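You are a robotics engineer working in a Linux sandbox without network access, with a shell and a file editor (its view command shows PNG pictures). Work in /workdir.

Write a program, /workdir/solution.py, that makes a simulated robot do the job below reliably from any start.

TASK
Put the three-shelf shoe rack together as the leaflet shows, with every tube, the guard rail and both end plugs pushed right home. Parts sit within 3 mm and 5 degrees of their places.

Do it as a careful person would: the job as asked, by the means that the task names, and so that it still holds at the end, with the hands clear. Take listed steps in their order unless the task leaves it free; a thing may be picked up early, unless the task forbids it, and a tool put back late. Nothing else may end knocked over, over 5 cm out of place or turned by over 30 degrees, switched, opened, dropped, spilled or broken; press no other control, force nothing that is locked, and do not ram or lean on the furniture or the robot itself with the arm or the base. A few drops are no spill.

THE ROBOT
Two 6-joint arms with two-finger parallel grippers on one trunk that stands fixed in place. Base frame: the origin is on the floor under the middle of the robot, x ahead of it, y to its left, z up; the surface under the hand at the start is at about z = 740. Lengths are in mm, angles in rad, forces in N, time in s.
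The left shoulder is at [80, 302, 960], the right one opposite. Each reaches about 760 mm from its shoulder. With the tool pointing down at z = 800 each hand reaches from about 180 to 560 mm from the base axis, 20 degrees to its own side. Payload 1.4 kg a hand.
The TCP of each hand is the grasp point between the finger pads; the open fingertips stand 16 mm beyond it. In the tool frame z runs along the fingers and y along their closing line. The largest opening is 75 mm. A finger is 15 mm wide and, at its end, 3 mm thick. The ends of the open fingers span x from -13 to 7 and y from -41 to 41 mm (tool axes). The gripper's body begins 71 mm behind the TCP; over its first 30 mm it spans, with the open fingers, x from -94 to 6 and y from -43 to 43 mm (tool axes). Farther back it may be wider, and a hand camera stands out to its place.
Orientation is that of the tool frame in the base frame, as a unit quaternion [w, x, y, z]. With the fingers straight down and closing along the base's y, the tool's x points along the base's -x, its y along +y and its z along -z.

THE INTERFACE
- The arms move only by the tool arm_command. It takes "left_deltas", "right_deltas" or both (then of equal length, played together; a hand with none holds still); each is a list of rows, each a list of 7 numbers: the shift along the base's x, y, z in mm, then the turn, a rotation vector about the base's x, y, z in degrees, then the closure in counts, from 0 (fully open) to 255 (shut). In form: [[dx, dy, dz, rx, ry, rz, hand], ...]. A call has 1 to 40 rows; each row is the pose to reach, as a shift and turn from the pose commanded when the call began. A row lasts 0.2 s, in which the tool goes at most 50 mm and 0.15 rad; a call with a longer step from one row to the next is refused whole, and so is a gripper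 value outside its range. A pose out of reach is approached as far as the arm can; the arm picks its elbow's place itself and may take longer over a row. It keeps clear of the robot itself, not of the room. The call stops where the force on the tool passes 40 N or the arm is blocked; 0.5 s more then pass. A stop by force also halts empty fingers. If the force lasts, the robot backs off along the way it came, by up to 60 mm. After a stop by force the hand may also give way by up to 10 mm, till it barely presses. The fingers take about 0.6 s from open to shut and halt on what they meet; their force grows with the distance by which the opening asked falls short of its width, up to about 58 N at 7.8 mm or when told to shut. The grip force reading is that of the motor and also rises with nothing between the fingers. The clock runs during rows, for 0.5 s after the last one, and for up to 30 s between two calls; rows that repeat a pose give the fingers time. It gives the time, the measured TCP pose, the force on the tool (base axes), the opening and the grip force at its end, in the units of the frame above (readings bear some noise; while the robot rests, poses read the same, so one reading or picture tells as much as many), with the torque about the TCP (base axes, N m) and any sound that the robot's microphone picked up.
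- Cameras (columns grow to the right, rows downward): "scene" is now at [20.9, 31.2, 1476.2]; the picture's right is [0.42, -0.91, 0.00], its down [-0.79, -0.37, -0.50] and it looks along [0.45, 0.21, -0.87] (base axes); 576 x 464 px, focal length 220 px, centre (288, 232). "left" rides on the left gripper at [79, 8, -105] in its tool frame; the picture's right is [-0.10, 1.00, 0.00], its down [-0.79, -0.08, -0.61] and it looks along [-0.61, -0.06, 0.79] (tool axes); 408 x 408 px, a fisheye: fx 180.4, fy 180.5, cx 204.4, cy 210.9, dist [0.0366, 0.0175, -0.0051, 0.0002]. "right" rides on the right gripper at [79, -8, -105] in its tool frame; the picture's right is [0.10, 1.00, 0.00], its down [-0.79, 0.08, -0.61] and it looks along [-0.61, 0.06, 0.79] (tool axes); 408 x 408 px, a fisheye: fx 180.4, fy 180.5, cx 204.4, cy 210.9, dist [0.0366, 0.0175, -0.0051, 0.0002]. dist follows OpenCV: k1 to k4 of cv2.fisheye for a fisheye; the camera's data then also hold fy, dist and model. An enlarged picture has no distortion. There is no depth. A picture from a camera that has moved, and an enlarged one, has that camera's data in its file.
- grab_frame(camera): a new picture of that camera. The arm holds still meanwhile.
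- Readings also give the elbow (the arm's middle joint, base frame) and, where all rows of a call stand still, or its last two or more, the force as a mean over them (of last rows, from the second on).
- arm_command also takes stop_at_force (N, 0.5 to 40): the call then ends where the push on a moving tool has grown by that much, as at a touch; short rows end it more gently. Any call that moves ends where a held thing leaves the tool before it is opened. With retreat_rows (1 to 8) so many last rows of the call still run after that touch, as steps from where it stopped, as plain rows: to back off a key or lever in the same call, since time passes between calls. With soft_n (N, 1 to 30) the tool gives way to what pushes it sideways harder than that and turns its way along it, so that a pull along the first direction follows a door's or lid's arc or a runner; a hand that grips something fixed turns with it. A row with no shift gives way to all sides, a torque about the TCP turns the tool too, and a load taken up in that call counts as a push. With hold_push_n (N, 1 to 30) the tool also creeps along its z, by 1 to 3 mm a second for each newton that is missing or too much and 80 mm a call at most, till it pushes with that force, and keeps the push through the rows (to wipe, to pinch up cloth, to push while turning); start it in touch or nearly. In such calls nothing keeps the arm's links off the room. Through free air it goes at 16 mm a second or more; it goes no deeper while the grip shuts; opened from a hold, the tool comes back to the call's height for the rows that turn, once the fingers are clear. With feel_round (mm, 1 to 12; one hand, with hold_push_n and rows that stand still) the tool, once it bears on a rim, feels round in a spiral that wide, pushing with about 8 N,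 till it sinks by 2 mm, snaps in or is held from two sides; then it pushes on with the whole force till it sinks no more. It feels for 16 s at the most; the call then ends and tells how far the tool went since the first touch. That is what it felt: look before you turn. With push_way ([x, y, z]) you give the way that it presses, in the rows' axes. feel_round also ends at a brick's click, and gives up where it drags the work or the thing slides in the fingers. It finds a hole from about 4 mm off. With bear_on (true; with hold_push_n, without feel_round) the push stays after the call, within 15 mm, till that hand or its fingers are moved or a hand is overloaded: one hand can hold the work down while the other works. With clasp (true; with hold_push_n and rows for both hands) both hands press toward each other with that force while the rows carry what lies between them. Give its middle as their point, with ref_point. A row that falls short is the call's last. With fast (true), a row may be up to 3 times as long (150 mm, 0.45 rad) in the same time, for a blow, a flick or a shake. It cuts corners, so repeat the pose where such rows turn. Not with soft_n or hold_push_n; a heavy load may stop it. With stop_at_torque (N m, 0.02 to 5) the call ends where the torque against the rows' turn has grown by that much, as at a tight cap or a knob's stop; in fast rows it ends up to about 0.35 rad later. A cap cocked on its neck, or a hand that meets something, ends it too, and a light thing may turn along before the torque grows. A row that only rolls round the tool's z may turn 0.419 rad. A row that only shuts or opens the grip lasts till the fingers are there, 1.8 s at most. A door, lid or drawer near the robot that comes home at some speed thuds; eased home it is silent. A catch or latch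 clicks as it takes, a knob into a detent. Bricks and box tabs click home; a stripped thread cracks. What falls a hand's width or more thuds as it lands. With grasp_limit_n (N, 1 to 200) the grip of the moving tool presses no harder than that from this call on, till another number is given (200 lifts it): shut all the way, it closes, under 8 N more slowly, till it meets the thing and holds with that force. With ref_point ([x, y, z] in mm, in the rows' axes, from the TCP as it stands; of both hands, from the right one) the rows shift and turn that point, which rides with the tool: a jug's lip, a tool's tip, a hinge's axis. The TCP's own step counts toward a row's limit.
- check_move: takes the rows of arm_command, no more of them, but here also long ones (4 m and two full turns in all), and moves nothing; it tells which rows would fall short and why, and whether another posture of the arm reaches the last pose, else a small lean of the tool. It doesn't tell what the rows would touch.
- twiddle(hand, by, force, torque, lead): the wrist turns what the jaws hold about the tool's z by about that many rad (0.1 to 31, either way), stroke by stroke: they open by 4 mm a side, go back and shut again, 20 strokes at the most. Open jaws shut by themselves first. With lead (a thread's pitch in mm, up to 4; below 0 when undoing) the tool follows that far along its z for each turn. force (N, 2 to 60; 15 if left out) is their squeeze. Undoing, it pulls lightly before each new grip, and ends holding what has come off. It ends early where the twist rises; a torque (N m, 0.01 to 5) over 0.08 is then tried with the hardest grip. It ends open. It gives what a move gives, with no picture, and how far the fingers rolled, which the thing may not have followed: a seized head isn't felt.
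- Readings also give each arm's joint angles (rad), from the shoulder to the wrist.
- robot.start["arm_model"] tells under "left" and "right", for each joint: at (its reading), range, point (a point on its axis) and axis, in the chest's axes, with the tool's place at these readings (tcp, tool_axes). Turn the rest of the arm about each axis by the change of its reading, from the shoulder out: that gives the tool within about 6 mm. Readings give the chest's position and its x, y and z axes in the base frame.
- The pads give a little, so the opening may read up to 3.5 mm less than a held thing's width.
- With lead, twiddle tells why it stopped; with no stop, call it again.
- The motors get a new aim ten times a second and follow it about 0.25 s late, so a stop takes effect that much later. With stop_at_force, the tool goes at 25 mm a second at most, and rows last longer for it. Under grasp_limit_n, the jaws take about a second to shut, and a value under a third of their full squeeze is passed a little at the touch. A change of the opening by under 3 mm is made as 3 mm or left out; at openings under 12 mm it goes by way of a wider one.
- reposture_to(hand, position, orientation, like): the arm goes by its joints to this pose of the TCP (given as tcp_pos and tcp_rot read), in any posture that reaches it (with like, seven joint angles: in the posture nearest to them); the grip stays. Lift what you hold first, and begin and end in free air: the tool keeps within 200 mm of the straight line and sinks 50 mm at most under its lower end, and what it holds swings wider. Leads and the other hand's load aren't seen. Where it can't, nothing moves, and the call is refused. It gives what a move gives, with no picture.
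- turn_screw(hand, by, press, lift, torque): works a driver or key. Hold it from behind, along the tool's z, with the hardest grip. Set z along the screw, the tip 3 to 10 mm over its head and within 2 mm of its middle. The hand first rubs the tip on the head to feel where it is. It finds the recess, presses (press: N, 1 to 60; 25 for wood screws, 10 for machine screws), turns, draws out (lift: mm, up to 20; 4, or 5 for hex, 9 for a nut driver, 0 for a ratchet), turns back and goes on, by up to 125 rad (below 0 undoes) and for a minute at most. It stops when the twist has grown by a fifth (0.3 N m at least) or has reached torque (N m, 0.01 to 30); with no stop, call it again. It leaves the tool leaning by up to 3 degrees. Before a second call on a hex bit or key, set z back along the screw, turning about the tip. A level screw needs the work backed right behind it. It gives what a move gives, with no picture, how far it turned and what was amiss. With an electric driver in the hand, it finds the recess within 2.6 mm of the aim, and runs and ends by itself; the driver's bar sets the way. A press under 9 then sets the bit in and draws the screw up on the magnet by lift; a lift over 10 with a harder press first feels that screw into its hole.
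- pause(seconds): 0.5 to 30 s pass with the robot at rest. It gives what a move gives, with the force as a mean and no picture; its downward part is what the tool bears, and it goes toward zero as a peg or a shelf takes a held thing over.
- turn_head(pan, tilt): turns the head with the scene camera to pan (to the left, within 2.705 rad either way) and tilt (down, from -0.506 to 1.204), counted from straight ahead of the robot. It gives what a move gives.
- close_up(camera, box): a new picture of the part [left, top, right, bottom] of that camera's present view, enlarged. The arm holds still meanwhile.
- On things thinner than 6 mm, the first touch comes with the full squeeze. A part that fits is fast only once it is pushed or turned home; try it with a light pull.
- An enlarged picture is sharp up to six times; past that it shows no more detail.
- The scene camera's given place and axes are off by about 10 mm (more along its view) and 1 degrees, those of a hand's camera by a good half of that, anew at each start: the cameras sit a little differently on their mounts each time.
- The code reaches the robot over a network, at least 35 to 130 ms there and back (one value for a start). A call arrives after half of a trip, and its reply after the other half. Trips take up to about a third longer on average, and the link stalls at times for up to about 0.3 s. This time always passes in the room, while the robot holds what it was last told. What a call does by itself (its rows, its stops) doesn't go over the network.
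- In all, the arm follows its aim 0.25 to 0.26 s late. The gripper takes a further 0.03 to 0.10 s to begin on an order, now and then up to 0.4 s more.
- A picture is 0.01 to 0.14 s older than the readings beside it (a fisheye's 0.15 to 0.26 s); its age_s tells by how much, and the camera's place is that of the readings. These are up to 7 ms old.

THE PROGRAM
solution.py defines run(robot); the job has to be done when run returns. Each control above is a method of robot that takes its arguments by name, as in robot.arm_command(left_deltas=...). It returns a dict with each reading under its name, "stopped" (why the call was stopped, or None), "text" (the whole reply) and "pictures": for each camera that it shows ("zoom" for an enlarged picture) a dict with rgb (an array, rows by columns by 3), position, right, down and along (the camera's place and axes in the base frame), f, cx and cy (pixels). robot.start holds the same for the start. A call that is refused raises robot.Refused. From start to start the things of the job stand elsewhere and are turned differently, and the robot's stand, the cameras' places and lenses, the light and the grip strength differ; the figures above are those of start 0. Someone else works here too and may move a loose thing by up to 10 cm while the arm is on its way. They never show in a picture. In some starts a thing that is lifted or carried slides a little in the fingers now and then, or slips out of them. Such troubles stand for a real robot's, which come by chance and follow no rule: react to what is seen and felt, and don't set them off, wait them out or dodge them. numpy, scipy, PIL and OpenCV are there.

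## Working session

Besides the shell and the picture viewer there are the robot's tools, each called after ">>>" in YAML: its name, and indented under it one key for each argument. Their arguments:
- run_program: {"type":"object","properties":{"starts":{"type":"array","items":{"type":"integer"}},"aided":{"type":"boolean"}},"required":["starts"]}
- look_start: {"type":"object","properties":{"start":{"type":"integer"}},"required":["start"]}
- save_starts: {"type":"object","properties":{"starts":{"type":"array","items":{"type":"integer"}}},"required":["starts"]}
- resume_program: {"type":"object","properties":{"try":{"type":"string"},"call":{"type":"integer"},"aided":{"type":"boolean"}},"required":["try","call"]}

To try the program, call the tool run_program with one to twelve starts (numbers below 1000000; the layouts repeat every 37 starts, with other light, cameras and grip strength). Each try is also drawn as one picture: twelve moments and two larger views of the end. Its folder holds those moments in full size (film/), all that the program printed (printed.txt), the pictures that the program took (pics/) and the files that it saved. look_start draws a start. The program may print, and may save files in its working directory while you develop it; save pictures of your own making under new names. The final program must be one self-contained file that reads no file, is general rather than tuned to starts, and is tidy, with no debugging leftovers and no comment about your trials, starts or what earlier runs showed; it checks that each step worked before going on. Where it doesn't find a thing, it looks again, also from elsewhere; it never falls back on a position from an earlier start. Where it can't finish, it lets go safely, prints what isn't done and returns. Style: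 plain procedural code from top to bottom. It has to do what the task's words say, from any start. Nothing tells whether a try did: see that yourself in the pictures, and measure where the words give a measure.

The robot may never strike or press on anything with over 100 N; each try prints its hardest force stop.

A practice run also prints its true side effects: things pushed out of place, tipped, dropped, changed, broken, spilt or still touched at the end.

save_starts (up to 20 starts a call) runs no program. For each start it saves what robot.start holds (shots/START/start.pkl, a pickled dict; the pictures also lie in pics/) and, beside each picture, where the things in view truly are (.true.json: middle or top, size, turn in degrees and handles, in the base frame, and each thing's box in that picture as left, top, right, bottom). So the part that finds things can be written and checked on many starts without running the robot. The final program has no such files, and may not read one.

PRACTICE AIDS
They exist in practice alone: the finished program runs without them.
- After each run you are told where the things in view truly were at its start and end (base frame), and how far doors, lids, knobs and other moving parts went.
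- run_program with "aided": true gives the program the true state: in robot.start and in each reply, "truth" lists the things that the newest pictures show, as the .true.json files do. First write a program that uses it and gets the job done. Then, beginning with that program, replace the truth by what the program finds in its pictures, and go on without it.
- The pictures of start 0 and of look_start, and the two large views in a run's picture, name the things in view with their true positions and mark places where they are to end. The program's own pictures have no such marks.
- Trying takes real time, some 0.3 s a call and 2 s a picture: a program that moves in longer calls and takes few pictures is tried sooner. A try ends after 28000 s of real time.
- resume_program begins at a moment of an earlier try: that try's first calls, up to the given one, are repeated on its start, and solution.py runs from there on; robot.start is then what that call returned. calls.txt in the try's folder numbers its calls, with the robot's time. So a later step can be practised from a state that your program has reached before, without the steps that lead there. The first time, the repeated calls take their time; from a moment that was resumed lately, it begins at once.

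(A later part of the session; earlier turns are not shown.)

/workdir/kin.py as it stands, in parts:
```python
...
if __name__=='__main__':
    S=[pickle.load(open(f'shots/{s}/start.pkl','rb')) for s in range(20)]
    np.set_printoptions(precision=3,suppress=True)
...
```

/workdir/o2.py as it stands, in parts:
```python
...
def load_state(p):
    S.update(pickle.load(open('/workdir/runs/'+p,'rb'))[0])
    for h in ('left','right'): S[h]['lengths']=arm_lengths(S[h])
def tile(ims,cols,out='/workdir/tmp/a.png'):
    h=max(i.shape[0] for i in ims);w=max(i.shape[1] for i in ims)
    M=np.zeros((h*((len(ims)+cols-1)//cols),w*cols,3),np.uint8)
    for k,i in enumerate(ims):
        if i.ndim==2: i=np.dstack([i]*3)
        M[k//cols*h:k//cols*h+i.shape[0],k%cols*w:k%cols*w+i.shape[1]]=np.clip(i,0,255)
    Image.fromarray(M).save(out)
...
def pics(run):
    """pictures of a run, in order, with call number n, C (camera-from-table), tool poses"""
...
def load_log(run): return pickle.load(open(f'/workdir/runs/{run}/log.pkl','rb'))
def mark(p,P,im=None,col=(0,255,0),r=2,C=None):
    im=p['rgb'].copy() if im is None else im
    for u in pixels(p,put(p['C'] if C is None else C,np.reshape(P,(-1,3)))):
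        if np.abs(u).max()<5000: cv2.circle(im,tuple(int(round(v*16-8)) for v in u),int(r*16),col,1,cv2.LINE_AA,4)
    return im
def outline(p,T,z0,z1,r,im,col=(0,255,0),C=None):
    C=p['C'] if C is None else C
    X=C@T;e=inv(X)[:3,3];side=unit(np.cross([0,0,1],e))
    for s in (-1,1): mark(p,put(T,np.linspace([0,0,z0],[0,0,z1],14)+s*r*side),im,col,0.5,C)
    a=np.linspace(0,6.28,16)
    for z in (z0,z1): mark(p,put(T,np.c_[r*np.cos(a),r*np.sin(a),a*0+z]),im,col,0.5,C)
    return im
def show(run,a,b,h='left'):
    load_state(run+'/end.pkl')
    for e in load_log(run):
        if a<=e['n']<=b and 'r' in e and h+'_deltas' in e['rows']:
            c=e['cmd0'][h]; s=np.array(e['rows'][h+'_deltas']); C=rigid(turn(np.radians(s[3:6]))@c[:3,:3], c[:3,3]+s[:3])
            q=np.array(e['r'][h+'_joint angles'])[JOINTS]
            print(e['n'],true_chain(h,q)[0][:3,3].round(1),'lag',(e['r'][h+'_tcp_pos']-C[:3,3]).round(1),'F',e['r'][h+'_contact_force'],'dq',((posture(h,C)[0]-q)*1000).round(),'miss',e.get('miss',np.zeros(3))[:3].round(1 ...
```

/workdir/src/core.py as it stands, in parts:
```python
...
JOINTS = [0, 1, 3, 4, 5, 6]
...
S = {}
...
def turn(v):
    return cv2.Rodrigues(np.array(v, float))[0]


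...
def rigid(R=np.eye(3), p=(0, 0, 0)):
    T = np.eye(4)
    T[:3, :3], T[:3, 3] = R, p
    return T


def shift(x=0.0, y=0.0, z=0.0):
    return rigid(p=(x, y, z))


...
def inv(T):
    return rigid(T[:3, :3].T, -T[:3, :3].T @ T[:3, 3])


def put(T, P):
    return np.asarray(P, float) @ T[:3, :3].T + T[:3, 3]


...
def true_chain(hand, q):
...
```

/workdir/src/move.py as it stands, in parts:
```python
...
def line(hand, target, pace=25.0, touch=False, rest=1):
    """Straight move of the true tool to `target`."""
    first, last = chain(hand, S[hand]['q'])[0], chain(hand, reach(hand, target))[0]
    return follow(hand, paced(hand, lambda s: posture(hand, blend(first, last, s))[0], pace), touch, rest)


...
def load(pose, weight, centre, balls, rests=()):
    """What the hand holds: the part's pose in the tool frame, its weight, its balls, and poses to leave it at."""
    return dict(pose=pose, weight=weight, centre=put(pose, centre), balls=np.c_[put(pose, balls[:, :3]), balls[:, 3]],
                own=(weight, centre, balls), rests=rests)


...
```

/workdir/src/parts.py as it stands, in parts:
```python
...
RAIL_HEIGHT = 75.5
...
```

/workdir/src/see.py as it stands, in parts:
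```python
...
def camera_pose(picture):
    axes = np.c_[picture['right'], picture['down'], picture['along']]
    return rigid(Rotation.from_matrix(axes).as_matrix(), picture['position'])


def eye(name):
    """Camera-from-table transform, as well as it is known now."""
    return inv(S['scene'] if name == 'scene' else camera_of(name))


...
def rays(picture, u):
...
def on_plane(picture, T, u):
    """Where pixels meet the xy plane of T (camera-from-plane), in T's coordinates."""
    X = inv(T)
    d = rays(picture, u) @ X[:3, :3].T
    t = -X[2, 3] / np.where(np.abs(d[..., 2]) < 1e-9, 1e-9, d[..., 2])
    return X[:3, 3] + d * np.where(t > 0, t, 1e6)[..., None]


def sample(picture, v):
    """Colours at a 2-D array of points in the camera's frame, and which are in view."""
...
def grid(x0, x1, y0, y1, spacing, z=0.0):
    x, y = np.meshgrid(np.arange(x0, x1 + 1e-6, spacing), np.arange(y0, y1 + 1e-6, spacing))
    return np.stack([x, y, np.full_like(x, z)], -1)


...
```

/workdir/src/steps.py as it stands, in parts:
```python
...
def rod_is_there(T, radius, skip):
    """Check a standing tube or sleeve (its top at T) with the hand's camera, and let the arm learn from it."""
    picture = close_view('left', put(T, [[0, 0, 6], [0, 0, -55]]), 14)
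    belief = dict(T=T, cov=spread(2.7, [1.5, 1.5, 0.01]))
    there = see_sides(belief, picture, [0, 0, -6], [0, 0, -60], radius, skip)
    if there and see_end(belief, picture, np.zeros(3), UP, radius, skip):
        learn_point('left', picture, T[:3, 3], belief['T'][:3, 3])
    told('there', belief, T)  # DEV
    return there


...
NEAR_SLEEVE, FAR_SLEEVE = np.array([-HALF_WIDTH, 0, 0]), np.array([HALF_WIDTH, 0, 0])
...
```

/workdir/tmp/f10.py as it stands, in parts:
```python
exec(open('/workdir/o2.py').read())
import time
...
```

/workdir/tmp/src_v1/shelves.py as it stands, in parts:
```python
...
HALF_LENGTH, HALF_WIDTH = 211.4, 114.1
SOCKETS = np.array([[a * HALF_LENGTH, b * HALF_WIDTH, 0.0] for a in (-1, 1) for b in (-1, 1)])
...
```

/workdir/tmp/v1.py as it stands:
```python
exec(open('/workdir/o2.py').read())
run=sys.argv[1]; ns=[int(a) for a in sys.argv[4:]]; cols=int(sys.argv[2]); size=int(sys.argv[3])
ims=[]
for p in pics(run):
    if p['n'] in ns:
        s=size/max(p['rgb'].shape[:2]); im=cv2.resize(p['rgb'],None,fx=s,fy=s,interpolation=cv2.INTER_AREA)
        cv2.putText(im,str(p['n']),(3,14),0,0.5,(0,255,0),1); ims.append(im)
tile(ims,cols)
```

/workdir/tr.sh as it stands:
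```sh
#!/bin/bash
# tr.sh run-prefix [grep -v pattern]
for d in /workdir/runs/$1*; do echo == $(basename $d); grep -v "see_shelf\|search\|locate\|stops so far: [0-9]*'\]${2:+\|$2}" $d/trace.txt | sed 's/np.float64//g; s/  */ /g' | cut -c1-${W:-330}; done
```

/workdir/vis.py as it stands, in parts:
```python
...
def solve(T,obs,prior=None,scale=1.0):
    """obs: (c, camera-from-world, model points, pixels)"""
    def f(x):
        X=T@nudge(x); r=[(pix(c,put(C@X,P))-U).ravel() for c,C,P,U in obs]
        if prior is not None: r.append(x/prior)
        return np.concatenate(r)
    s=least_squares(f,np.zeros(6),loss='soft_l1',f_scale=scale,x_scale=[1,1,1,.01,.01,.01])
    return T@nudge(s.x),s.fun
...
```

```bash
cd /workdir && ./tr.sh 042 && python3 - <<'EOF'
exec(open('/workdir/o2.py').read())
P=pics('042_start49'); print([p['n'] for p in P])
ims=[]
for p in P[1:]:
    s=300/max(p['rgb'].shape[:2]); im=cv2.resize(p['rgb'],None,fx=s,fy=s,interpolation=cv2.INTER_AREA)
    cv2.putText(im,str(p['n']),(3,14),0,0.5,(0,255,0),1); ims.append(im)
tile(ims,3)
EOF
```

```text
== 042_start49
[408 656s] try 78 80 [0.57 0.59 9.13] [-1.6 -1.7 4.9] 0.90
[415 664s] try 70 75 [ 0.13 0.06 -0.34] [0.2 0.2 0.9] 1.03
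[421 669s] try 55 80 [0.12 0.04 0.42] [-0.7 -0.3 0.5] 0.94
[429 678s] try 78 60 [-0.14 -0.57 0.03] [ 0. -0.6 1.3] 1.10
[403, 407, 409, 410, 414, 416, 417, 420, 422, 423, 428, 430, 431]
```

View /workdir/tmp/a.png

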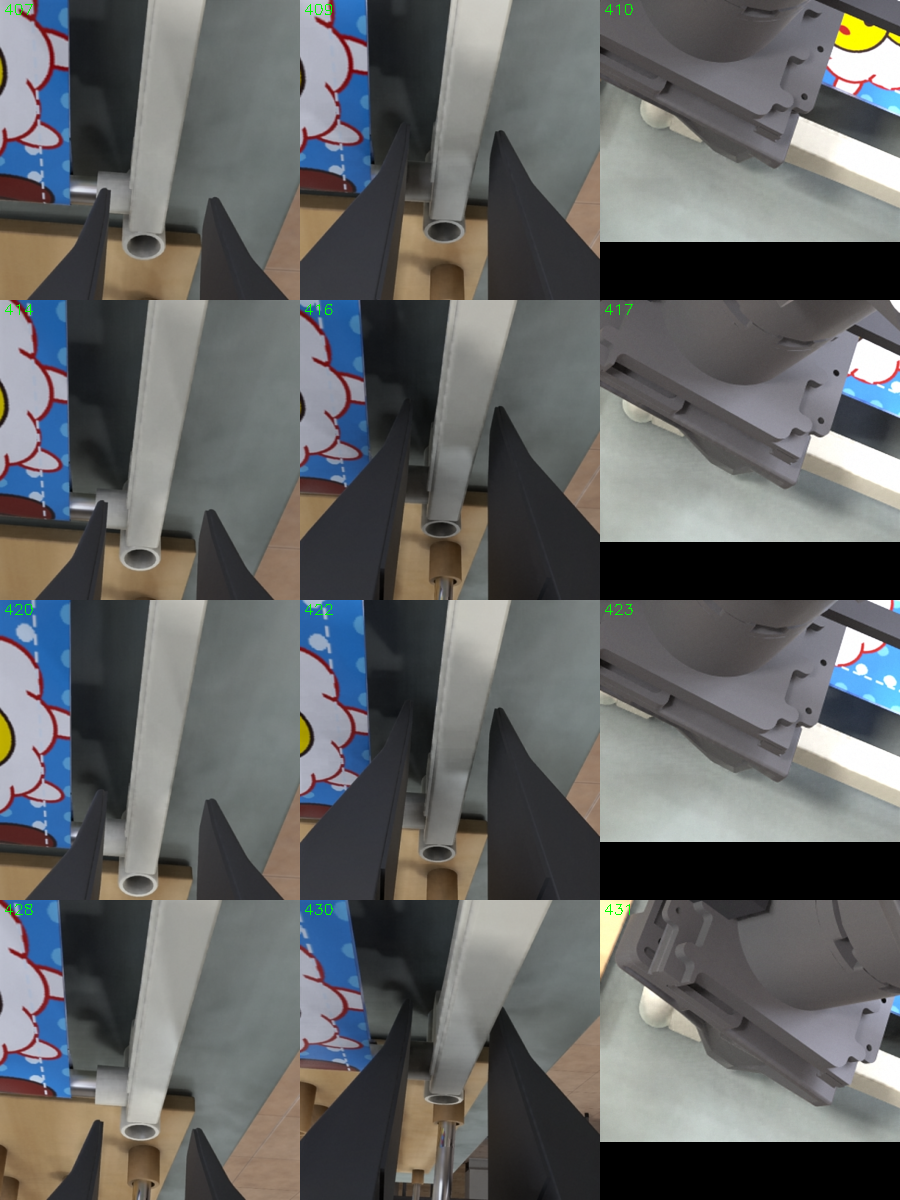

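```bash
cd /workdir && python3 - <<'EOF'
exec(open('/workdir/o2.py').read())
show('041_start39',452,470,'right')
print([p['n'] for p in pics('041_start39') if 450<p['n']<475])
print(S['right']['range'])
EOF
sed -n 232,243p runs/041_start39/trace.txt | cut -c1-250; grep -n "^4[56][0-9]" runs/041_start39/calls.txt | cut -c1-160 | sed -n 7,20p
```

```text
452 [297.6  24.1 773.3] lag [ 2.  -0.2  4.2] F [1.1, 0.2, 0.3] dq [ 2. 12. -1. -3. -6.  3.] miss [ 0.3 -0.7  1.5] gap 27.5 q [ 0.95  0.6   1.89  0.4   1.4  -0.62]
453 [297.5  24.1 772.4] lag [ 0.8 -0.2  3.1] F [-0.8, -1.2, 2.8] dq [ -4.  10.  -5.   3. -14.  -6.] miss [ 0.6 -0.6  1.2] gap 27.5 q [ 0.95  0.61  1.89  0.4   1.4  -0.63]
454 [297.1  24.4 772.3] lag [-0.   0.9  1.6] F [-1.4, -2.1, 2.2] dq [-0.  3.  2. -3.  4. -1.] miss [0. 0. 0.] gap 12.1 q [ 0.94  0.61  1.88  0.41  1.39 -0.63]
455 [298.1  24.5 773.8] lag [-8.9 -3.7 -9.4] F [0.6, 0.0, -2.5] dq [ -1. -19.  -8.  -6.  24.  -9.] miss [ 0.7  0.3 -1.6] gap 12.1 q [ 0.94  0.61  1.88  0.41  1.4  -0.63]
456 [296.8  24.6 829.5] lag [-10.3  -2.4 -10.3] F [0.9, 0.0, -2.3] dq [  0. -24.  -7. -11.  38. -10.] miss [-0.5  0.5 -2.5] gap 12.1 q [ 0.94  0.49  1.8   0.61  1.39 -0.64]
458 [408.3 -52.2 992. ] lag [ 6.1 34.5  8.6] F [0.4, 6.2, 0.3] dq [-30.  17.  -2. 104.  85.  15.] miss [0. 0. 0.] gap 12.1 q [0.58 0.41 1.27 1.15 1.64 0.6 ]
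459 [416.1 -52.6 988. ] lag [ 7.2 38.2  8.9] F [-3.2, 2.5, -2.3] dq [-32.  18.  -6. 116.  89.  -2.] miss [ 4.3 30.7  7.5] gap 12.1 q [0.56 0.42 1.27 1.13 1.65 0.67]
467 [413.9 -59.5 986.2] lag [ 0.8 -0.2  0.5] F [-1.3, 4.0, 0.2] dq [  7.  -1.   1.  -1.  11. -16.] miss [0. 0. 0.] gap 28.4 q [0.56 0.42 1.27 1.16 1.66 0.68]
468 [ 398.3  -84.1 1019.3] lag [ -4.2 -23.   -8.8] F [5.8, 4.1, 3.0] dq [ 25. -18.   2. -74. -47. -15.] miss [ -4.7 -23.   -6.3] gap 28.1 q [0.55 0.43 1.13 1.39 1.71 0.71]
469 [ 302.4 -420.7 1061. ] lag [-2.8 -6.9  0.8] F [2.0, -1.2, 2.2] dq [16. -6.  9. -4. -8. 29.] miss [-2.6 -6.8  0.8] gap 28.1 q [-0.55 -0.37  1.87  1.01  1.51 -0.13]
[457, 461, 472, 474]
[[-2.58  3.02]
 [-1.54  2.06]
 [ 0.03  3.05]
 [-1.54  1.54]
 [ 0.03  3.11]
 [-2.06  2.06]]
[446 677s] meeting [280. -60. 980.] -10.00 0.79
[449 689s] see_shelf 46 [509.13 -54.44 778.     0.     0.    -0.07]
[457 701s] see_shelf 46 [508.46 -49.2  832.03   0.17   0.88  -0.02]
[457 701s] held shelf [-0.3   3.41 -1.86  0.22  0.41 -0.22]
[459 712s]   missed by right [ 4.25 30.71  7.54] [ 6.16 -2.9   2.9 ]
[461 713s] see_shelf 82 [ 321.65 -248.73  960.65    8.27    4.45  -95.7 ]
[461 713s] held shelf [-3.03  3.59 -6.6  -0.02  1.48  1.1 ]
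[465 726s] taking [ 0.3  -0.    1.71]
[468 735s]   missed by right [ -4.68 -22.98  -6.31] [-4.73  2.7  -3.09]
[469 738s]   missed by right [-2.6  -6.81  0.78] [-1.15  0.58  0.29]
[472 750s] see_shelf 89 [ 582.34  311.99 1159.53    2.82   -0.2   -90.73]
[472 750s] held shelf [-0.9  -1.49 -5.04  1.87  2.18 -0.4 ]
456:456 701.2 s arm_command
457:457 701.3 s close_up
458:458 710.6 s arm_command
459:459 711.8 s arm_command
460:460 712.8 s arm_command
461:461 712.9 s close_up
462:462 720.0 s arm_command
463:463 722.3 s arm_command
464:464 723.7 s arm_command
465:465 725.7 s arm_command
466:466 727.1 s arm_command
467:467 733.1 s arm_command
468:468 735.1 s arm_command
469:469 738.5 s arm_command
```

```bash
cd /workdir && python3 - <<'EOF'
import json,glob
for f in sorted(glob.glob('shots/2/pics/*scene*.true.json')):
    T=json.load(open(f)); T=T['things'] if isinstance(T,dict) else T
    for t in T:
        if not any(k in t['name'] for k in ('tube','panel','shelf')): print(t)
EOF
ls runs/041_start39/film; python3 tmp/v1.py 041_start39 2 500 457 461
```

```text
{'name': 'rack end plug', 'centre': [309.0, 260.0, 766.0], 'size': [16.0, 16.0, 25.0], 'yaw': -90.0, 'tilt': 0, 'foot_top_z': [753.0, 778.0]}
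00_0s.png
01_30s.png
02_69s.png
03_119s.png
04_168s.png
05_237s.png
06_339s.png
07_472s.png
08_604s.png
09_720s.png
10_849s.png
11_978s.png
```

View /workdir/tmp/a.png

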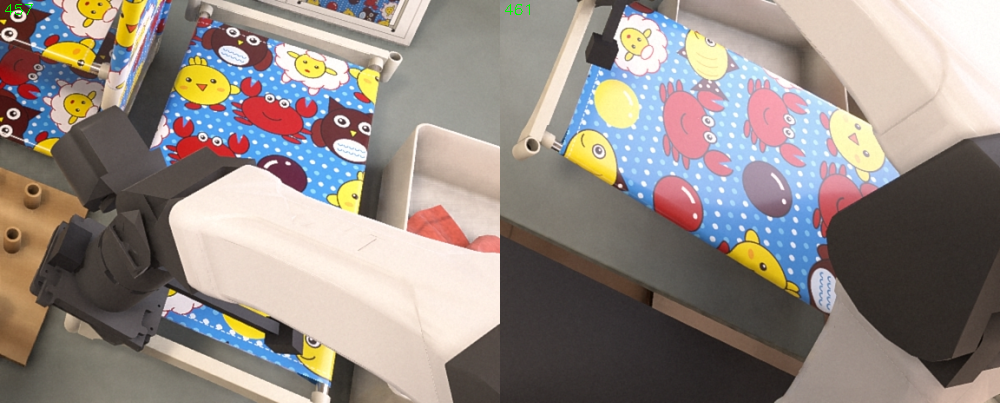

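View /workdir/runs/041_start39/film/09_720s.png

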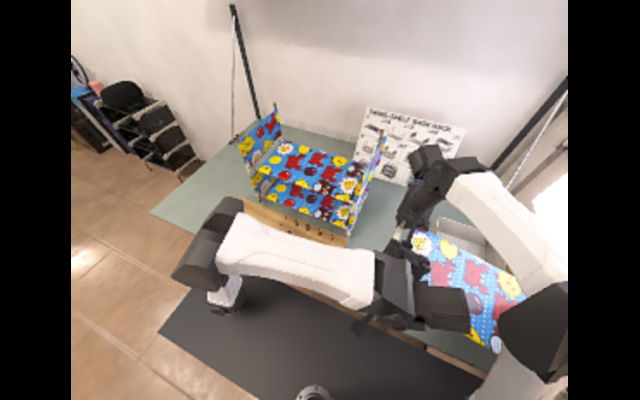

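```bash
cd /workdir && python3 - <<'EOF'
exec(open('/workdir/o2.py').read())
load_state('041_start39/upper_panels.pkl')
P={p['n']:p for p in pics('041_start39')}
L={e['n']:e for e in load_log('041_start39')}
q=np.array(L[459]['r']['right_joint angles'])[JOINTS]
T,ax,pts,_=true_chain('right',q); print(pts.round())
H=rigid(turn(np.radians([8.27,4.45,-95.7])),[321.65,-248.73,960.65])
print(put(H,SOCKETS).round()); print(put(inv(H),pts).round())
print(S['work'], S['loose'][0][:3,3])
# pictures of the right camera that show the basket
ims=[]
for n,p in P.items():
    if p['eye']=='right' and n<30 and p.get('model')=='fisheye': ims.append(p['rgb'].copy()); print(n, inv(p['C'])[:3,3].round())
tile(ims,2)
EOF
```

```text
[[  75. -288.  919.]
 [  92. -277.  960.]
 [ 181. -217. 1201.]
 [ 391.  -81. 1230.]
 [ 441.  -49. 1170.]
 [ 420.  -68. 1125.]]
[[ 229.  -29.  986.]
 [ 456.  -52.  994.]
 [ 187. -445.  927.]
 [ 414. -469.  935.]]
[[  69. -242.  -24.]
 [  51. -226.   14.]
 [ -51. -135.  240.]
 [-210.   61.  240.]
 [-238.  105.  174.]
 [-211.   84.  134.]]
(np.float64(237.6279638158711), np.float64(848.6621953770797), np.float64(-213.95270822251817), np.float64(920.1822766303553)) [509.02 -54.86 778.  ]
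19 [ 310. -191. 1100.]
23 [ 461. -125. 1056.]
27 [ 236.    2. 1111.]
```

View /workdir/tmp/a.png

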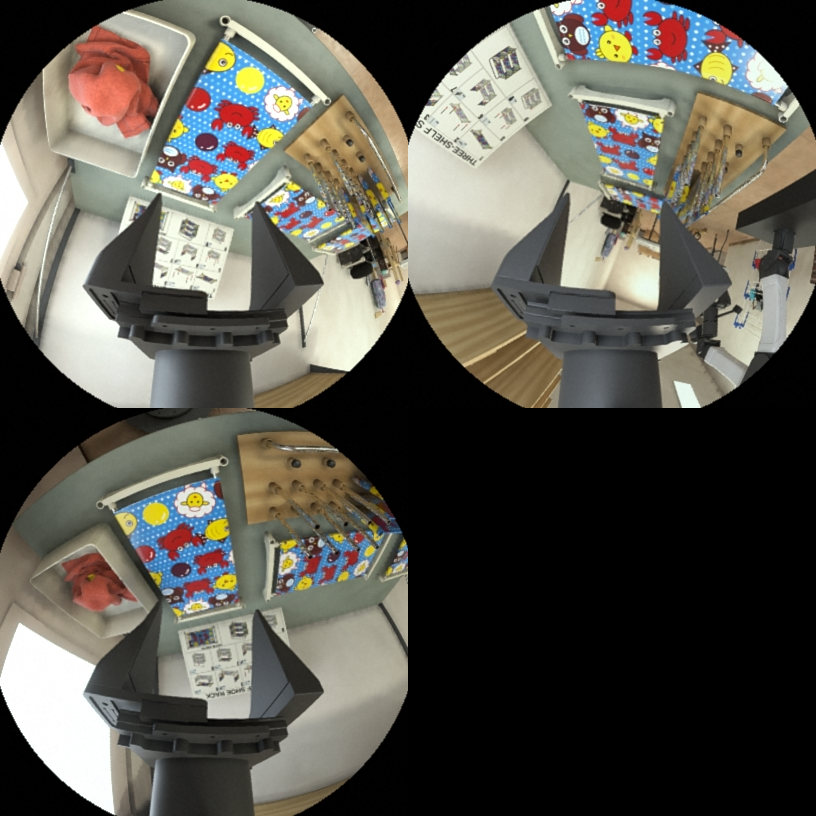

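```bash
cd /workdir && python3 - <<'EOF'
exec(open('/workdir/o2.py').read())
P={p['n']:p for p in pics('041_start39')}
def tri(obs):
    A=0;b=0
    for n,u in obs:
        X=inv(P[n]['C']); d=X[:3,:3]@rays(P[n],np.array(u,float)); M=np.eye(3)-np.outer(d,d); A=A+M; b=b+M@X[:3,3]
    return np.linalg.solve(A,b).round()
print(tri([(19,(193,37)),(27,(100,113))]),tri([(19,(138,177)),(27,(157,204))]),tri([(19,(45,147)),(27,(113,230))]))
EOF
```

```text
[ 342. -201.  750.] [ 615. -184.  826.] [ 785. -506.  728.]
```

```bash
cd /workdir && python3 - <<'EOF'
exec(open('/workdir/o2.py').read())
load_state('041_start39/upper_panels.pkl')
P=[p for p in pics('041_start39') if p['eye']=='scene' and p['rgb'].shape[1]==576 and p['f']<300]
print([p['n'] for p in P])
p=P[-1]; im=p['rgb'].copy(); C=eye('scene')
for y,col in ((-300,(0,255,0)),(-480,(255,0,0)),(-700,(0,0,255))):
    mark(p,[[x,y,740] for x in range(100,1000,50)],im,col,1,C)
    mark(p,[[x,y,0] for x in range(-200,1000,100)],im,col,2.5,C)
tile([cv2.resize(im[100:,250:],None,fx=2.4,fy=2.4)],1)
EOF
```

```text
[4, 5, 388, 436]
```

View /workdir/tmp/a.png

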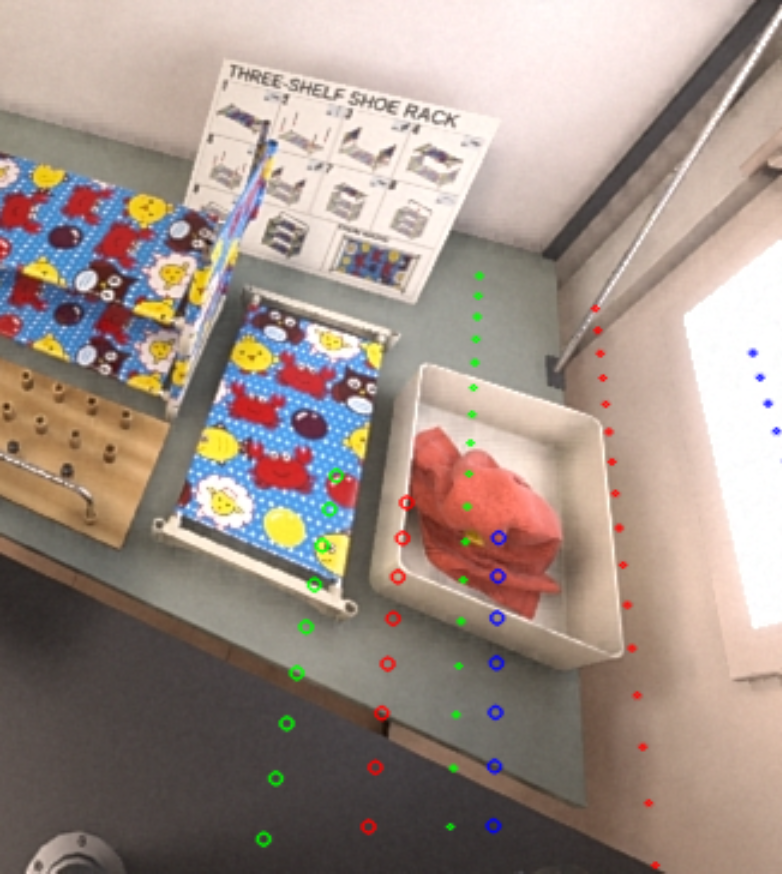

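```bash
cd /workdir && python3 - <<'EOF'
exec(open('/workdir/o2.py').read())
load_state('041_start39/upper_panels.pkl')
P={p['n']:p for p in pics('041_start39')}
def tri(obs):
    A=0;b=0;R=[]
    for n,u in obs:
        X=inv(P[n]['C']); d=X[:3,:3]@rays(P[n],np.array(u,float)); M=np.eye(3)-np.outer(d,d); A=A+M; b=b+M@X[:3,3]; R.append((M,X[:3,3]))
    x=np.linalg.solve(A,b); return x.round(),[np.linalg.norm(M@(x-o)).round() for M,o in R]
print(tri([(436,(535.4,233.3)),(19,(27,203)),(27,(113,261))]))
print(tri([(436,(562.5,360.4)),(27,(17,227))]))
print('basket',tri([(436,(425/2.4+250,365/2.4+100)),(19,(138,177)),(27,(157,204))]))
print('basket',tri([(436,(600/2.4+250,422/2.4+100)),(19,(45,147)),(27,(113,230))]))
print('basket',tri([(436,(622/2.4+250,655/2.4+100)),(27,(30,171))]))
for u in ((555,262),(584,805),(0,535)): print(on_plane(P[436],eye('scene')@shift(z=740),np.array([u[0]/2.4+250,u[1]/2.4+100])).round())
EOF
```

```text
(array([ 792., -475.,  895.]), [np.float64(6.0), np.float64(13.0), np.float64(12.0)])
(array([ 375., -440.,  942.]), [np.float64(10.0), np.float64(10.0)])
basket (array([ 627., -190.,  823.]), [np.float64(12.0), np.float64(14.0), np.float64(22.0)])
basket (array([ 687., -436.,  792.]), [np.float64(16.0), np.float64(13.0), np.float64(25.0)])
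basket (array([ 347., -414.,  822.]), [np.float64(2.0), np.float64(2.0)])
[1042. -422.    0.]
[ 222. -421.    0.]
[216. 242.   0.]
```

```bash
cd /workdir && python3 - <<'EOF'
exec(open('/workdir/o2.py').read())
ims=[]
for s in range(20):
    st=pickle.load(open(f'shots/{s}/start.pkl','rb')); p=st['pictures']['scene']
    f=glob.glob(f'shots/{s}/pics/*scene*.true.json')[0]
    T=json.load(open(f)); T=T['things'] if isinstance(T,dict) else T
    sh=sorted([(t['centre'][1],t['centre'][0],t['yaw']) for t in T if 'shelf' in t['name']])
    tb=[t['centre'][:2] for t in T if 'tube' in t['name']]
    print(s,[(int(x),int(y),int(a)) for y,x,a in sh], np.mean(tb,0).round(), len(tb), np.round(st['right_tcp_pos']))
    C=inv(camera_pose(p))
    im=sample(p,put(C,grid(50,1100,-600,-200,5,740)))[0][::-1].copy()
    cv2.line(im,(0,44),(12,44),(255,0,0),1); cv2.putText(im,str(s),(100,12),0,0.4,(0,255,0),1); ims.append(im)
tile(ims,4)
EOF
```

```text
0 [(500, -70, 0), (596, 337, -91), (506, 748, -1)] [387. 216.] 8 [269.  46. 977.]
1 [(500, -70, 0), (595, 340, -90), (500, 750, 0)] [387. 216.] 8 [270.  45. 977.]
2 [(500, -70, 0), (595, 340, -90), (528, 770, 6)] [387. 216.] 8 [270.  41. 978.]
3 [(500, -70, 0), (606, 352, -88), (496, 759, 2)] [387. 216.] 8 [272.  20. 978.]
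4 [(476, -50, 0), (595, 340, -90), (500, 750, 0)] [392. 226.] 8 [272.  18. 978.]
5 [(500, -70, 0), (604, 359, -86), (482, 762, 4)] [388. 219.] 8 [270.  43. 977.]
6 [(499, -60, 0), (595, 340, -90), (500, 750, 0)] [387. 216.] 8 [271.  28. 978.]
7 [(550, -70, 0), (645, 340, -90), (550, 750, 0)] [437. 216.] 8 [273.  10. 978.]
8 [(410, -70, 0), (501, 358, -88), (400, 750, 0)] [288. 226.] 8 [ 306. -300. 1009.]
9 [(500, -70, 0), (596, 332, -92), (515, 746, -2)] [388. 206.] 8 [272.  23. 978.]
10 [(523, -65, 0), (603, 349, -90), (511, 759, 0)] [387. 216.] 8 [267.  50. 977.]
11 [(500, -70, 0), (604, 341, -88), (496, 748, 2)] [387. 216.] 8 [272.  26. 979.]
12 [(536, -66, -1), (664, 364, -88), (555, 771, 2)] [438. 213.] 8 [271.  30. 978.]
13 [(491, -70, 0), (618, 348, -92), (535, 761, -2)] [387. 216.] 8 [267.  49. 977.]
14 [(490, -65, 2), (613, 347, -89), (513, 755, 1)] [390. 224.] 8 [272.  26. 978.]
15 [(500, -70, 0), (595, 340, -90), (500, 750, 0)] [387. 216.] 8 [273.  30. 978.]
16 [(452, -65, 0), (551, 353, -93), (479, 768, -3)] [337. 216.] 8 [ 307. -302. 1011.]
17 [(475, -60, 0), (605, 354, -92), (526, 767, -2)] [387. 216.] 8 [271.  36. 978.]
18 [(500, -70, 0), (598, 349, -91), (510, 760, -1)] [387. 216.] 8 [270.  43. 978.]
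19 [(500, -70, 0), (615, 331, -90), (521, 741, 0)] [393. 206.] 8 [272.  51. 977.]
```

View /workdir/tmp/a.png

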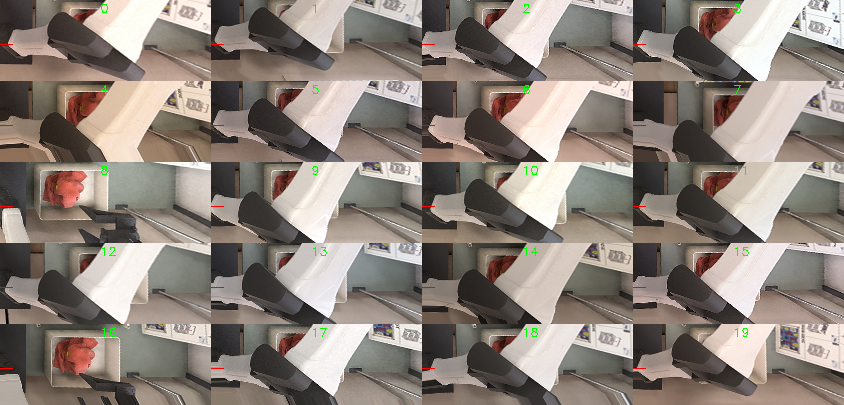

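```bash
cd /workdir && python3 - <<'EOF'
exec(open('/workdir/o2.py').read())
load_state('041_start39/upper_panels.pkl')
P={p['n']:p for p in pics('041_start39')}
def tri(obs):
    A=0;b=0;R=[]
    for n,u in obs:
        X=inv(P[n]['C']); d=X[:3,:3]@rays(P[n],np.array(u,float)); M=np.eye(3)-np.outer(d,d); A=A+M; b=b+M@X[:3,3]; R.append((M,X[:3,3]))
    x=np.linalg.solve(A,b); return x.round(),[float(np.linalg.norm(M@(x-o)).round()) for M,o in R]
c=lambda u:(u[0]/2.4+250,u[1]/2.4+100)
print('top-left',tri([(436,c((226,60))),(27,(292,704-408))]))
print('top-right',tri([(436,c((497,120))),(27,(197,707-408))]))
print('bottom-right',tri([(436,c((413,302))),(27,(179,627-408))]), on_plane(P[436],eye('scene')@shift(z=740),np.array(c((413,302)))).round())
for u in ((226,60),(497,120)): print(on_plane(P[436],eye('scene')@shift(z=740),np.array(c(u))).round())
print('top-left',tri([(436,c((226,60))),(23,(552-408,107))]),tri([(436,c((226,60))),(23,(463-408,178))]))
EOF
```

```text
top-left (array([ 812.,  161., 1098.]), [21.0, 21.0])
top-right (array([ 908., -177., 1042.]), [2.0, 2.0])
bottom-right (array([ 879., -213.,  702.]), [1.0, 1.0]) [ 840. -200.    0.]
[1482.  309.    0.]
[1478. -319.    0.]
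top-left (array([727., 128., 993.]), [137.0, 137.0]) (array([ 948.,  193., 1037.]), [19.0, 19.0])
```

```bash
cd /workdir && for r in 041_start39 041_start42 041_start49 041_start53; do echo $r; grep " there " runs/$r/trace.txt | sed 's/np.float64//g; s/  */ /g; s/turn.*moved/ /; s/ sd.*//; s/left //g' | cut -c1-90 | paste - - | column -t -s $'\t'; done; grep -h "sight" runs/041*/trace.txt | grep -o "sight [0-9.]* \[[^]]*\]" | sed 's/sight//; s/[][]//g' | python3 -c "
import sys,numpy as np
A=np.array([[float(v) for v in l.split()] for l in sys.stdin]); print(len(A), np.percentile(A[:,0],[0,5,25,50]), np.percentile(np.hypot(A[:,1],A[:,2]),[50,75,90,97,100]))"
```

```text
041_start39
041_start42
041_start49
041_start53
51 [0.65 0.68 0.81 0.87] [1.38809222 1.96944744 2.56906598 3.0669141  3.93249285]bash: column: command not found
bash: column: command not found
bash: column: command not found
bash: column: command not found
```

```bash
cd /workdir && for r in 041_start39 041_start42 041_start49 041_start53; do echo $r; grep " there " runs/$r/trace.txt | sed 's/np.float64//g; s/  */ /g; s/turn.*moved/ /; s/ sd.*//; s/left //g; s/ there//; s/ [0-9]*s\]/]/' | cut -c1-90 | paste - - ; done; grep -h " panel " runs/041*/trace.txt | grep moved | sed 's/np.float64//g; s/  */ /g; s/ sd [^]]*]//g; s/scene /s./g; s/left /l./g' | cut -c1-260
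```

```text
041_start39
[81] sides 1.5 s3|end 3.6 s0   [ 1.64 0.64 -1. ]	[102] sides 1.9 s2|end 4.1 s0   [ 0.23 -0.14 -1.03]
[123] sides 1.7 s1|end 4.0 s0   [-0.15 0.67 -0.44]	[143] sides 1.5 s2|end 4.2 s0   [ 1.32 -0.52 -0.9 ]
[172] sides 2.1 s1|end 2.3 s0   [ 2.43 0.34 -0.39]	[198] sides 2.1 s0|end 2.6 s0   [ 0.1 0.46 -0.62]
[249] sides 1.8 s12|end 3.5 s4   [-1.04 -8.55 5.36]	[271] sides 2.0 s1|end 4.1 s1   [-0.32 1.59 -1.79]
[294] sides 1.9 s1|end 2.6 s2   [-0.63 0.73 3.91]	[326] sides 1.5 s2|end 3.4 s1   [ 0.94 3.22 -1.9 ]
[357] sides 1.8 s1|end 3.2 s0   [-0.68 1.9 -0.26]	[383] sides 1.7 s23 NO   [0. 0. 0.]
[403] sides 1.7 s13|end 2.9 s12   [-1.25 2.01 -8.83]	[531] sides 2.1 s3|end 2.9 s0   [-3.19 -3.01 -0.41]
[570] sides 2.2 s0|end 3.1 s0   [-1.21 -0.09 -0.41]	
041_start42
[79] sides 1.8 s4|end 2.9 s0   [ 1.77 1.51 -0.12]	[103] sides 2.0 s2|end 4.5 s0   [ 0.7 -0.72 -0.41]
[127] sides 1.9 s3|end 3.5 s0   [ 0.75 1.66 -0.41]	[147] sides 1.9 s2|end 4.5 s0   [ 0.54 0.24 -0.91]
[177] sides 2.2 s1|end 2.5 s0   [ 2.73 0.42 -1. ]	[206] sides 2.4 s0|end 2.9 s0   [ 0.2 0.55 -0.73]
[255] sides 1.9 s14|end 3.4 s0   [-0.09 0.06 0.33]	[276] sides 2.2 s0|end 4.5 s0   [-0.24 0.3 -0.43]
[296] sides 2.3 s2|end 4.3 s0   [ 0.64 0.15 -0.33]	[317] sides 1.8 s0|end 4.3 s0   [ 0.66 0.23 -1.41]
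[345] sides 2.0 s1|end 3.7 s0   [ 0.95 1.68 -0.26]	[370] sides 2.0 s2|end 4.2 s0   [-0.44 2.42 0.32]
[475] sides 2.3 s1|end 3.3 s0   [-0.33 -2.75 0.82]	[502] sides 2.5 s0|end 3.4 s0   [ 0.05 -1.66 1.03]
041_start49
[80] sides 1.7 s1|end 3.0 s0   [ 0.04 0.3 -0.51]	[105] sides 1.8 s2|end 4.1 s1   [-0.34 0.27 -1.75]
[124] sides 1.7 s1|end 3.2 s0   [1.3 0.29 0.03]	[146] sides 1.7 s0|end 4.2 s0   [ 0.54 -0.32 -1.22]
[179] sides 2.1 s0|end 2.6 s0   [ 1.28 0.16 -0.36]	[206] sides 2.3 s0|end 2.5 s0   [-0.07 0.21 -0.24]
[259] sides 2.0 s2|end 3.0 s0   [ 1.08 -0.6 0.26]	[281] sides 1.8 s0|end 4.0 s0   [-0.67 0.28 -0.91]
[302] sides 2.0 s11|end 3.2 s0   [ 1.15 2.47 -0.42]	[326] sides 1.6 s3|end 3.1 s0   [ 0.76 0.08 -0.96]
[357] sides 1.9 s1|end 3.6 s0   [ 0.72 0.53 -0.37]	[383] sides 1.8 s1|end 3.4 s0   [ 0.02 1.46 -0.14]
041_start53
[79] sides 1.7 s1|end 3.9 s1   [-0.8 0.07 -2.26]	[100] sides 1.7 s0|end 4.1 s0   [-0.52 0.06 -1.11]
[123] sides 1.8 s2|end 4.2 s0   [ 0.05 0.23 -0.64]	[144] sides 2.1 s4|end 4.0 s0   [-0.45 0.15 -0.86]
[177] sides 2.3 s0|end 2.4 s0   [ 1.3 -0.23 -0.52]	[204] sides 2.0 s6|end 2.8 s0   [3.87 3.03 0.35]
[230] sides 2.0 s3|end 2.8 s0   [-3.43 0.06 -1.2 ]	[255] sides 2.0 s0|end 3.0 s0   [-1.24 0.2 -0.7 ]
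[279] sides 2.0 s0|end 3.0 s0   [-0.77 0.09 -0.59]	[306] sides 2.1 s2|end 2.7 s0   [-0.39 0.57 -0.47]
[331] sides 2.1 s1|end 2.7 s0   [-0.04 0.59 -1.27]	
[182 268s] panel sight 0.97 [ 1.78 -0.2 0. ]|l.sides 2.0 s0|l.end 3.2 s0|s.sides 1.8 s9|s.end 3.7 s33 NO turn [-0.28 -0.87 0. ] moved [ 3.14 0.09 -1.57] moved [3.09 0.11 1.89]
[208 310s] panel sight 0.79 [0.06 0.24 0. ]|l.sides 1.7 s5|l.end 3.4 s0|s.mouth 0.50 s1|s.sides 2.0 s3|s.sides 1.3 s30 NO|s.end 4.1 s0 turn [ 0.46 -0.06 0.27] moved [2.43 1.97 0.58] moved [2.45 3.06 0.82]
[366 570s] panel sight 1.00 [-0.02 3.13 0. ]|l.sides 1.3 s25 NO|l.end 3.0 s0|s.mouth 0.68 s14|s.sides 2.1 s8|s.end 3.3 s5 turn [-0.64 2.12 2.92] moved [0.77 0.05 2.17] moved [ 0.64 11.57 -6.43]
[411 630s] panel sight 1.00 [ 3.06 -2.47 0. ]|l.sides 1.7 s19|l.end 3.7 s5|s.mouth 0.47 s- NO|s.sides 2.1 s3|s.sides 1.5 s155 NO|s.end 3.6 s3 turn [ 0.08 -1.47 0.04] moved [ 4.93 -0.12 7.36] moved [ 4.87 -0.05 13.21]
[188 273s] panel sight 0.98 [1.88 1.88 0. ]|l.sides 2.3 s1|l.end 3.9 s0|s.sides 1.7 s10|s.end 3.8 s0 turn [-0.16 -0.42 -0.01] moved [ 3.02 -0.96 -0.2 ] moved [ 3.01 -1.01 1.47]
[217 320s] panel sight 0.86 [0.93 0.33 0. ]|l.sides 2.0 s2|l.end 3.9 s0|s.mouth 0.46 s- NO|s.sides 2.1 s7|s.sides 1.5 s6|s.end 3.7 s2 turn [0.24 0.27 0.31] moved [1.08 0.5 2.18] moved [1.11 1.75 1.1 ]
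[354 548s] panel sight 1.00 [2.18 1.25 0. ]|l.sides 1.7 s3|l.end 4.0 s0|s.sides 2.4 s4|s.end 4.1 s1 turn [ 0.41 -0.51 -0.01] moved [1.96 0.68 1.06] moved [1.93 0.69 3.07]
[379 591s] panel sight 1.00 [ 0.97 -1.84 0. ]|l.sides 2.2 s2|l.end 4.1 s0|s.mouth 0.50 s- NO|s.sides 2.4 s2|s.sides 1.5 s5|s.end 3.8 s1 turn [ 0.39 -0.36 0.52] moved [0.61 2.02 2.38] moved [0.62 4.08 3.79]
[190 288s] panel sight 0.98 [1.65 2.51 0. ]|l.sides 1.8 s1|l.end 3.6 s0|s.sides 1.6 s4|s.end 3.9 s0 turn [-0.12 -0.4 0. ] moved [ 1.66 -0.59 0.63] moved [ 1.64 -0.56 2.22]
[215 331s] panel sight 0.96 [1. 0.43 0. ]|l.sides 1.8 s0|l.end 3.6 s0|s.mouth 0.39 s- NO|s.sides 2.0 s17|s.sides 1.5 s5|s.end 4.1 s0 turn [ 0.03 -0.01 0.45] moved [ 2.06 -0.15 0.19] moved [2.06 1.66 0.22]
[368 584s] panel sight 1.00 [0.84 2.85 0. ]|l.sides 1.7 s37 NO|l.end 3.2 s0|s.mouth 0.69 s8|s.sides 2.0 s25 NO|s.end 3.3 s1 turn [-0.8 -3.17 1.69] moved [2.59 0.48 0.94] moved [ 2.22 7.43 13.41]
[390 624s] panel sight 1.00 [ 1.24 -2.25 0. ]|l.sides 1.7 s2|l.end 3.8 s0|s.mouth 0.43 s- NO|s.sides 2.2 s8|s.sides 1.6 s2|s.end 3.5 s1 turn [ 0.23 -0.6 0.66] moved [-0.86 1.89 2.43] moved [-0.9 4.49 4.86]
[185 273s] panel sight 0.91 [0.97 2.23 0. ]|l.sides 2.1 s1|l.end 3.6 s0|s.sides 1.8 s4|s.end 3.7 s0 turn [ 0.21 0.09 -0.05] moved [ 0.81 -0.49 2.26] moved [ 0.81 -0.68 1.92]
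```

```bash
cd /workdir && cat > tmp/v2.py <<'EOF'
# v2.py run size cols n... : pictures with the prior (red) and result (green) of the nearest 'told'
exec(open('/workdir/o2.py').read())
run=sys.argv[1]; size=int(sys.argv[2]); cols=int(sys.argv[3]); ns=[int(a) for a in sys.argv[4:]]
L={e['n']:e for e in load_log(run)}; ims=[]
for p in pics(run):
    if p['n'] in ns:
        s=size/max(p['rgb'].shape[:2]); im=cv2.resize(p['rgb'],None,fx=s,fy=s,interpolation=cv2.INTER_AREA if s<1 else cv2.INTER_LINEAR)
        q=dict(p); q.update(f=p['f']*s,cx=p['cx']*s,cy=p['cy']*s,rgb=im)
        if 'fy' in q: q['fy']=p['fy']*s
        told=[t for n in range(p['n'],p['n']+2) if n in L for t in L[n].get('told',[])][:1]
        for tag,B,T in told:
            for X,col in ((T,(255,0,0)),(B,(0,255,0))):
                if tag in('panel','wall','standing'):
                    for sl in (NEAR_SLEEVE,FAR_SLEEVE): outline(q,X@shift(*sl),0,-122,8,im,col)
                elif 'plug' in tag or tag=='cap': outline(q,X,0,-13,8,im,col); outline(q,X,-13,-25,5,im,col)
                elif tag=='there': outline(q,X,0,-60,5,im,col)
                elif 'rail' in tag or tag=='guard':
                    for e in (-1,1): outline(q,X@shift(e*HALF_LENGTH),-25,-RAIL_HEIGHT,5,im,col)
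                else: outline(q,X,0,-165,5,im,col)
        cv2.putText(im,str(p['n']),(3,14),0,0.5,(0,255,0),1); ims.append(im)
tile(ims,cols)
EOF
python3 tmp/v2.py 041_start39 400 4 249 294 383 403; sed -n 124,134p runs/041_start39/trace.txt | sed 's/np.float64//g; s/  */ /g' | cut -c1-330
```

```text
[244 376s] missed by left [ 0.84 2.07 -4.69] [-0.03 0.37 -0.21]
[246 381s] see_shelf 97 [579.23 311.31 945.04 -0.12 0.07 -91.22]
[246 381s] shelf sits [-0.45 -0.46 -0.92 -0.93 0.32 0.07 0.33 0.08 0.16 -0.32 0.4 -0.07]
[246 381s] CHECK middle_shelf at call 246 real 397
[246 381s] plan tube 1 3 (53, 20) 0.76
[249 388s] there left sides 1.8 s12|left end 3.5 s4 turn [0.07 0.23 0. ] moved [-1.04 -8.55 5.36] sd [2.3 0.3 0.5]
[257 402s] see_shelf 49 [579.44 311.33 945. -0. 0. -91.29]
[259 402s] tube sight 0.80 [ 0.54 -0.96 0. ]|left sides 1.7 s11|left end 3.3 s5|scene sides 2.2 s5|scene end 3.3 s0 turn [0.64 2.6 0.05] moved [-2.96 10.65 -0.91] sd [0.8 0.5 0.7]
[259 402s] TRUE held tube [-1.85 -0.5 0.24] tilt 1 believed 2.67
[264 412s] insert [-0.12 0.49 1.06] [ 0.59 -0.93 -12.67]
[265 414s] deeper [ 4.63 -0.45 -14.51]
```

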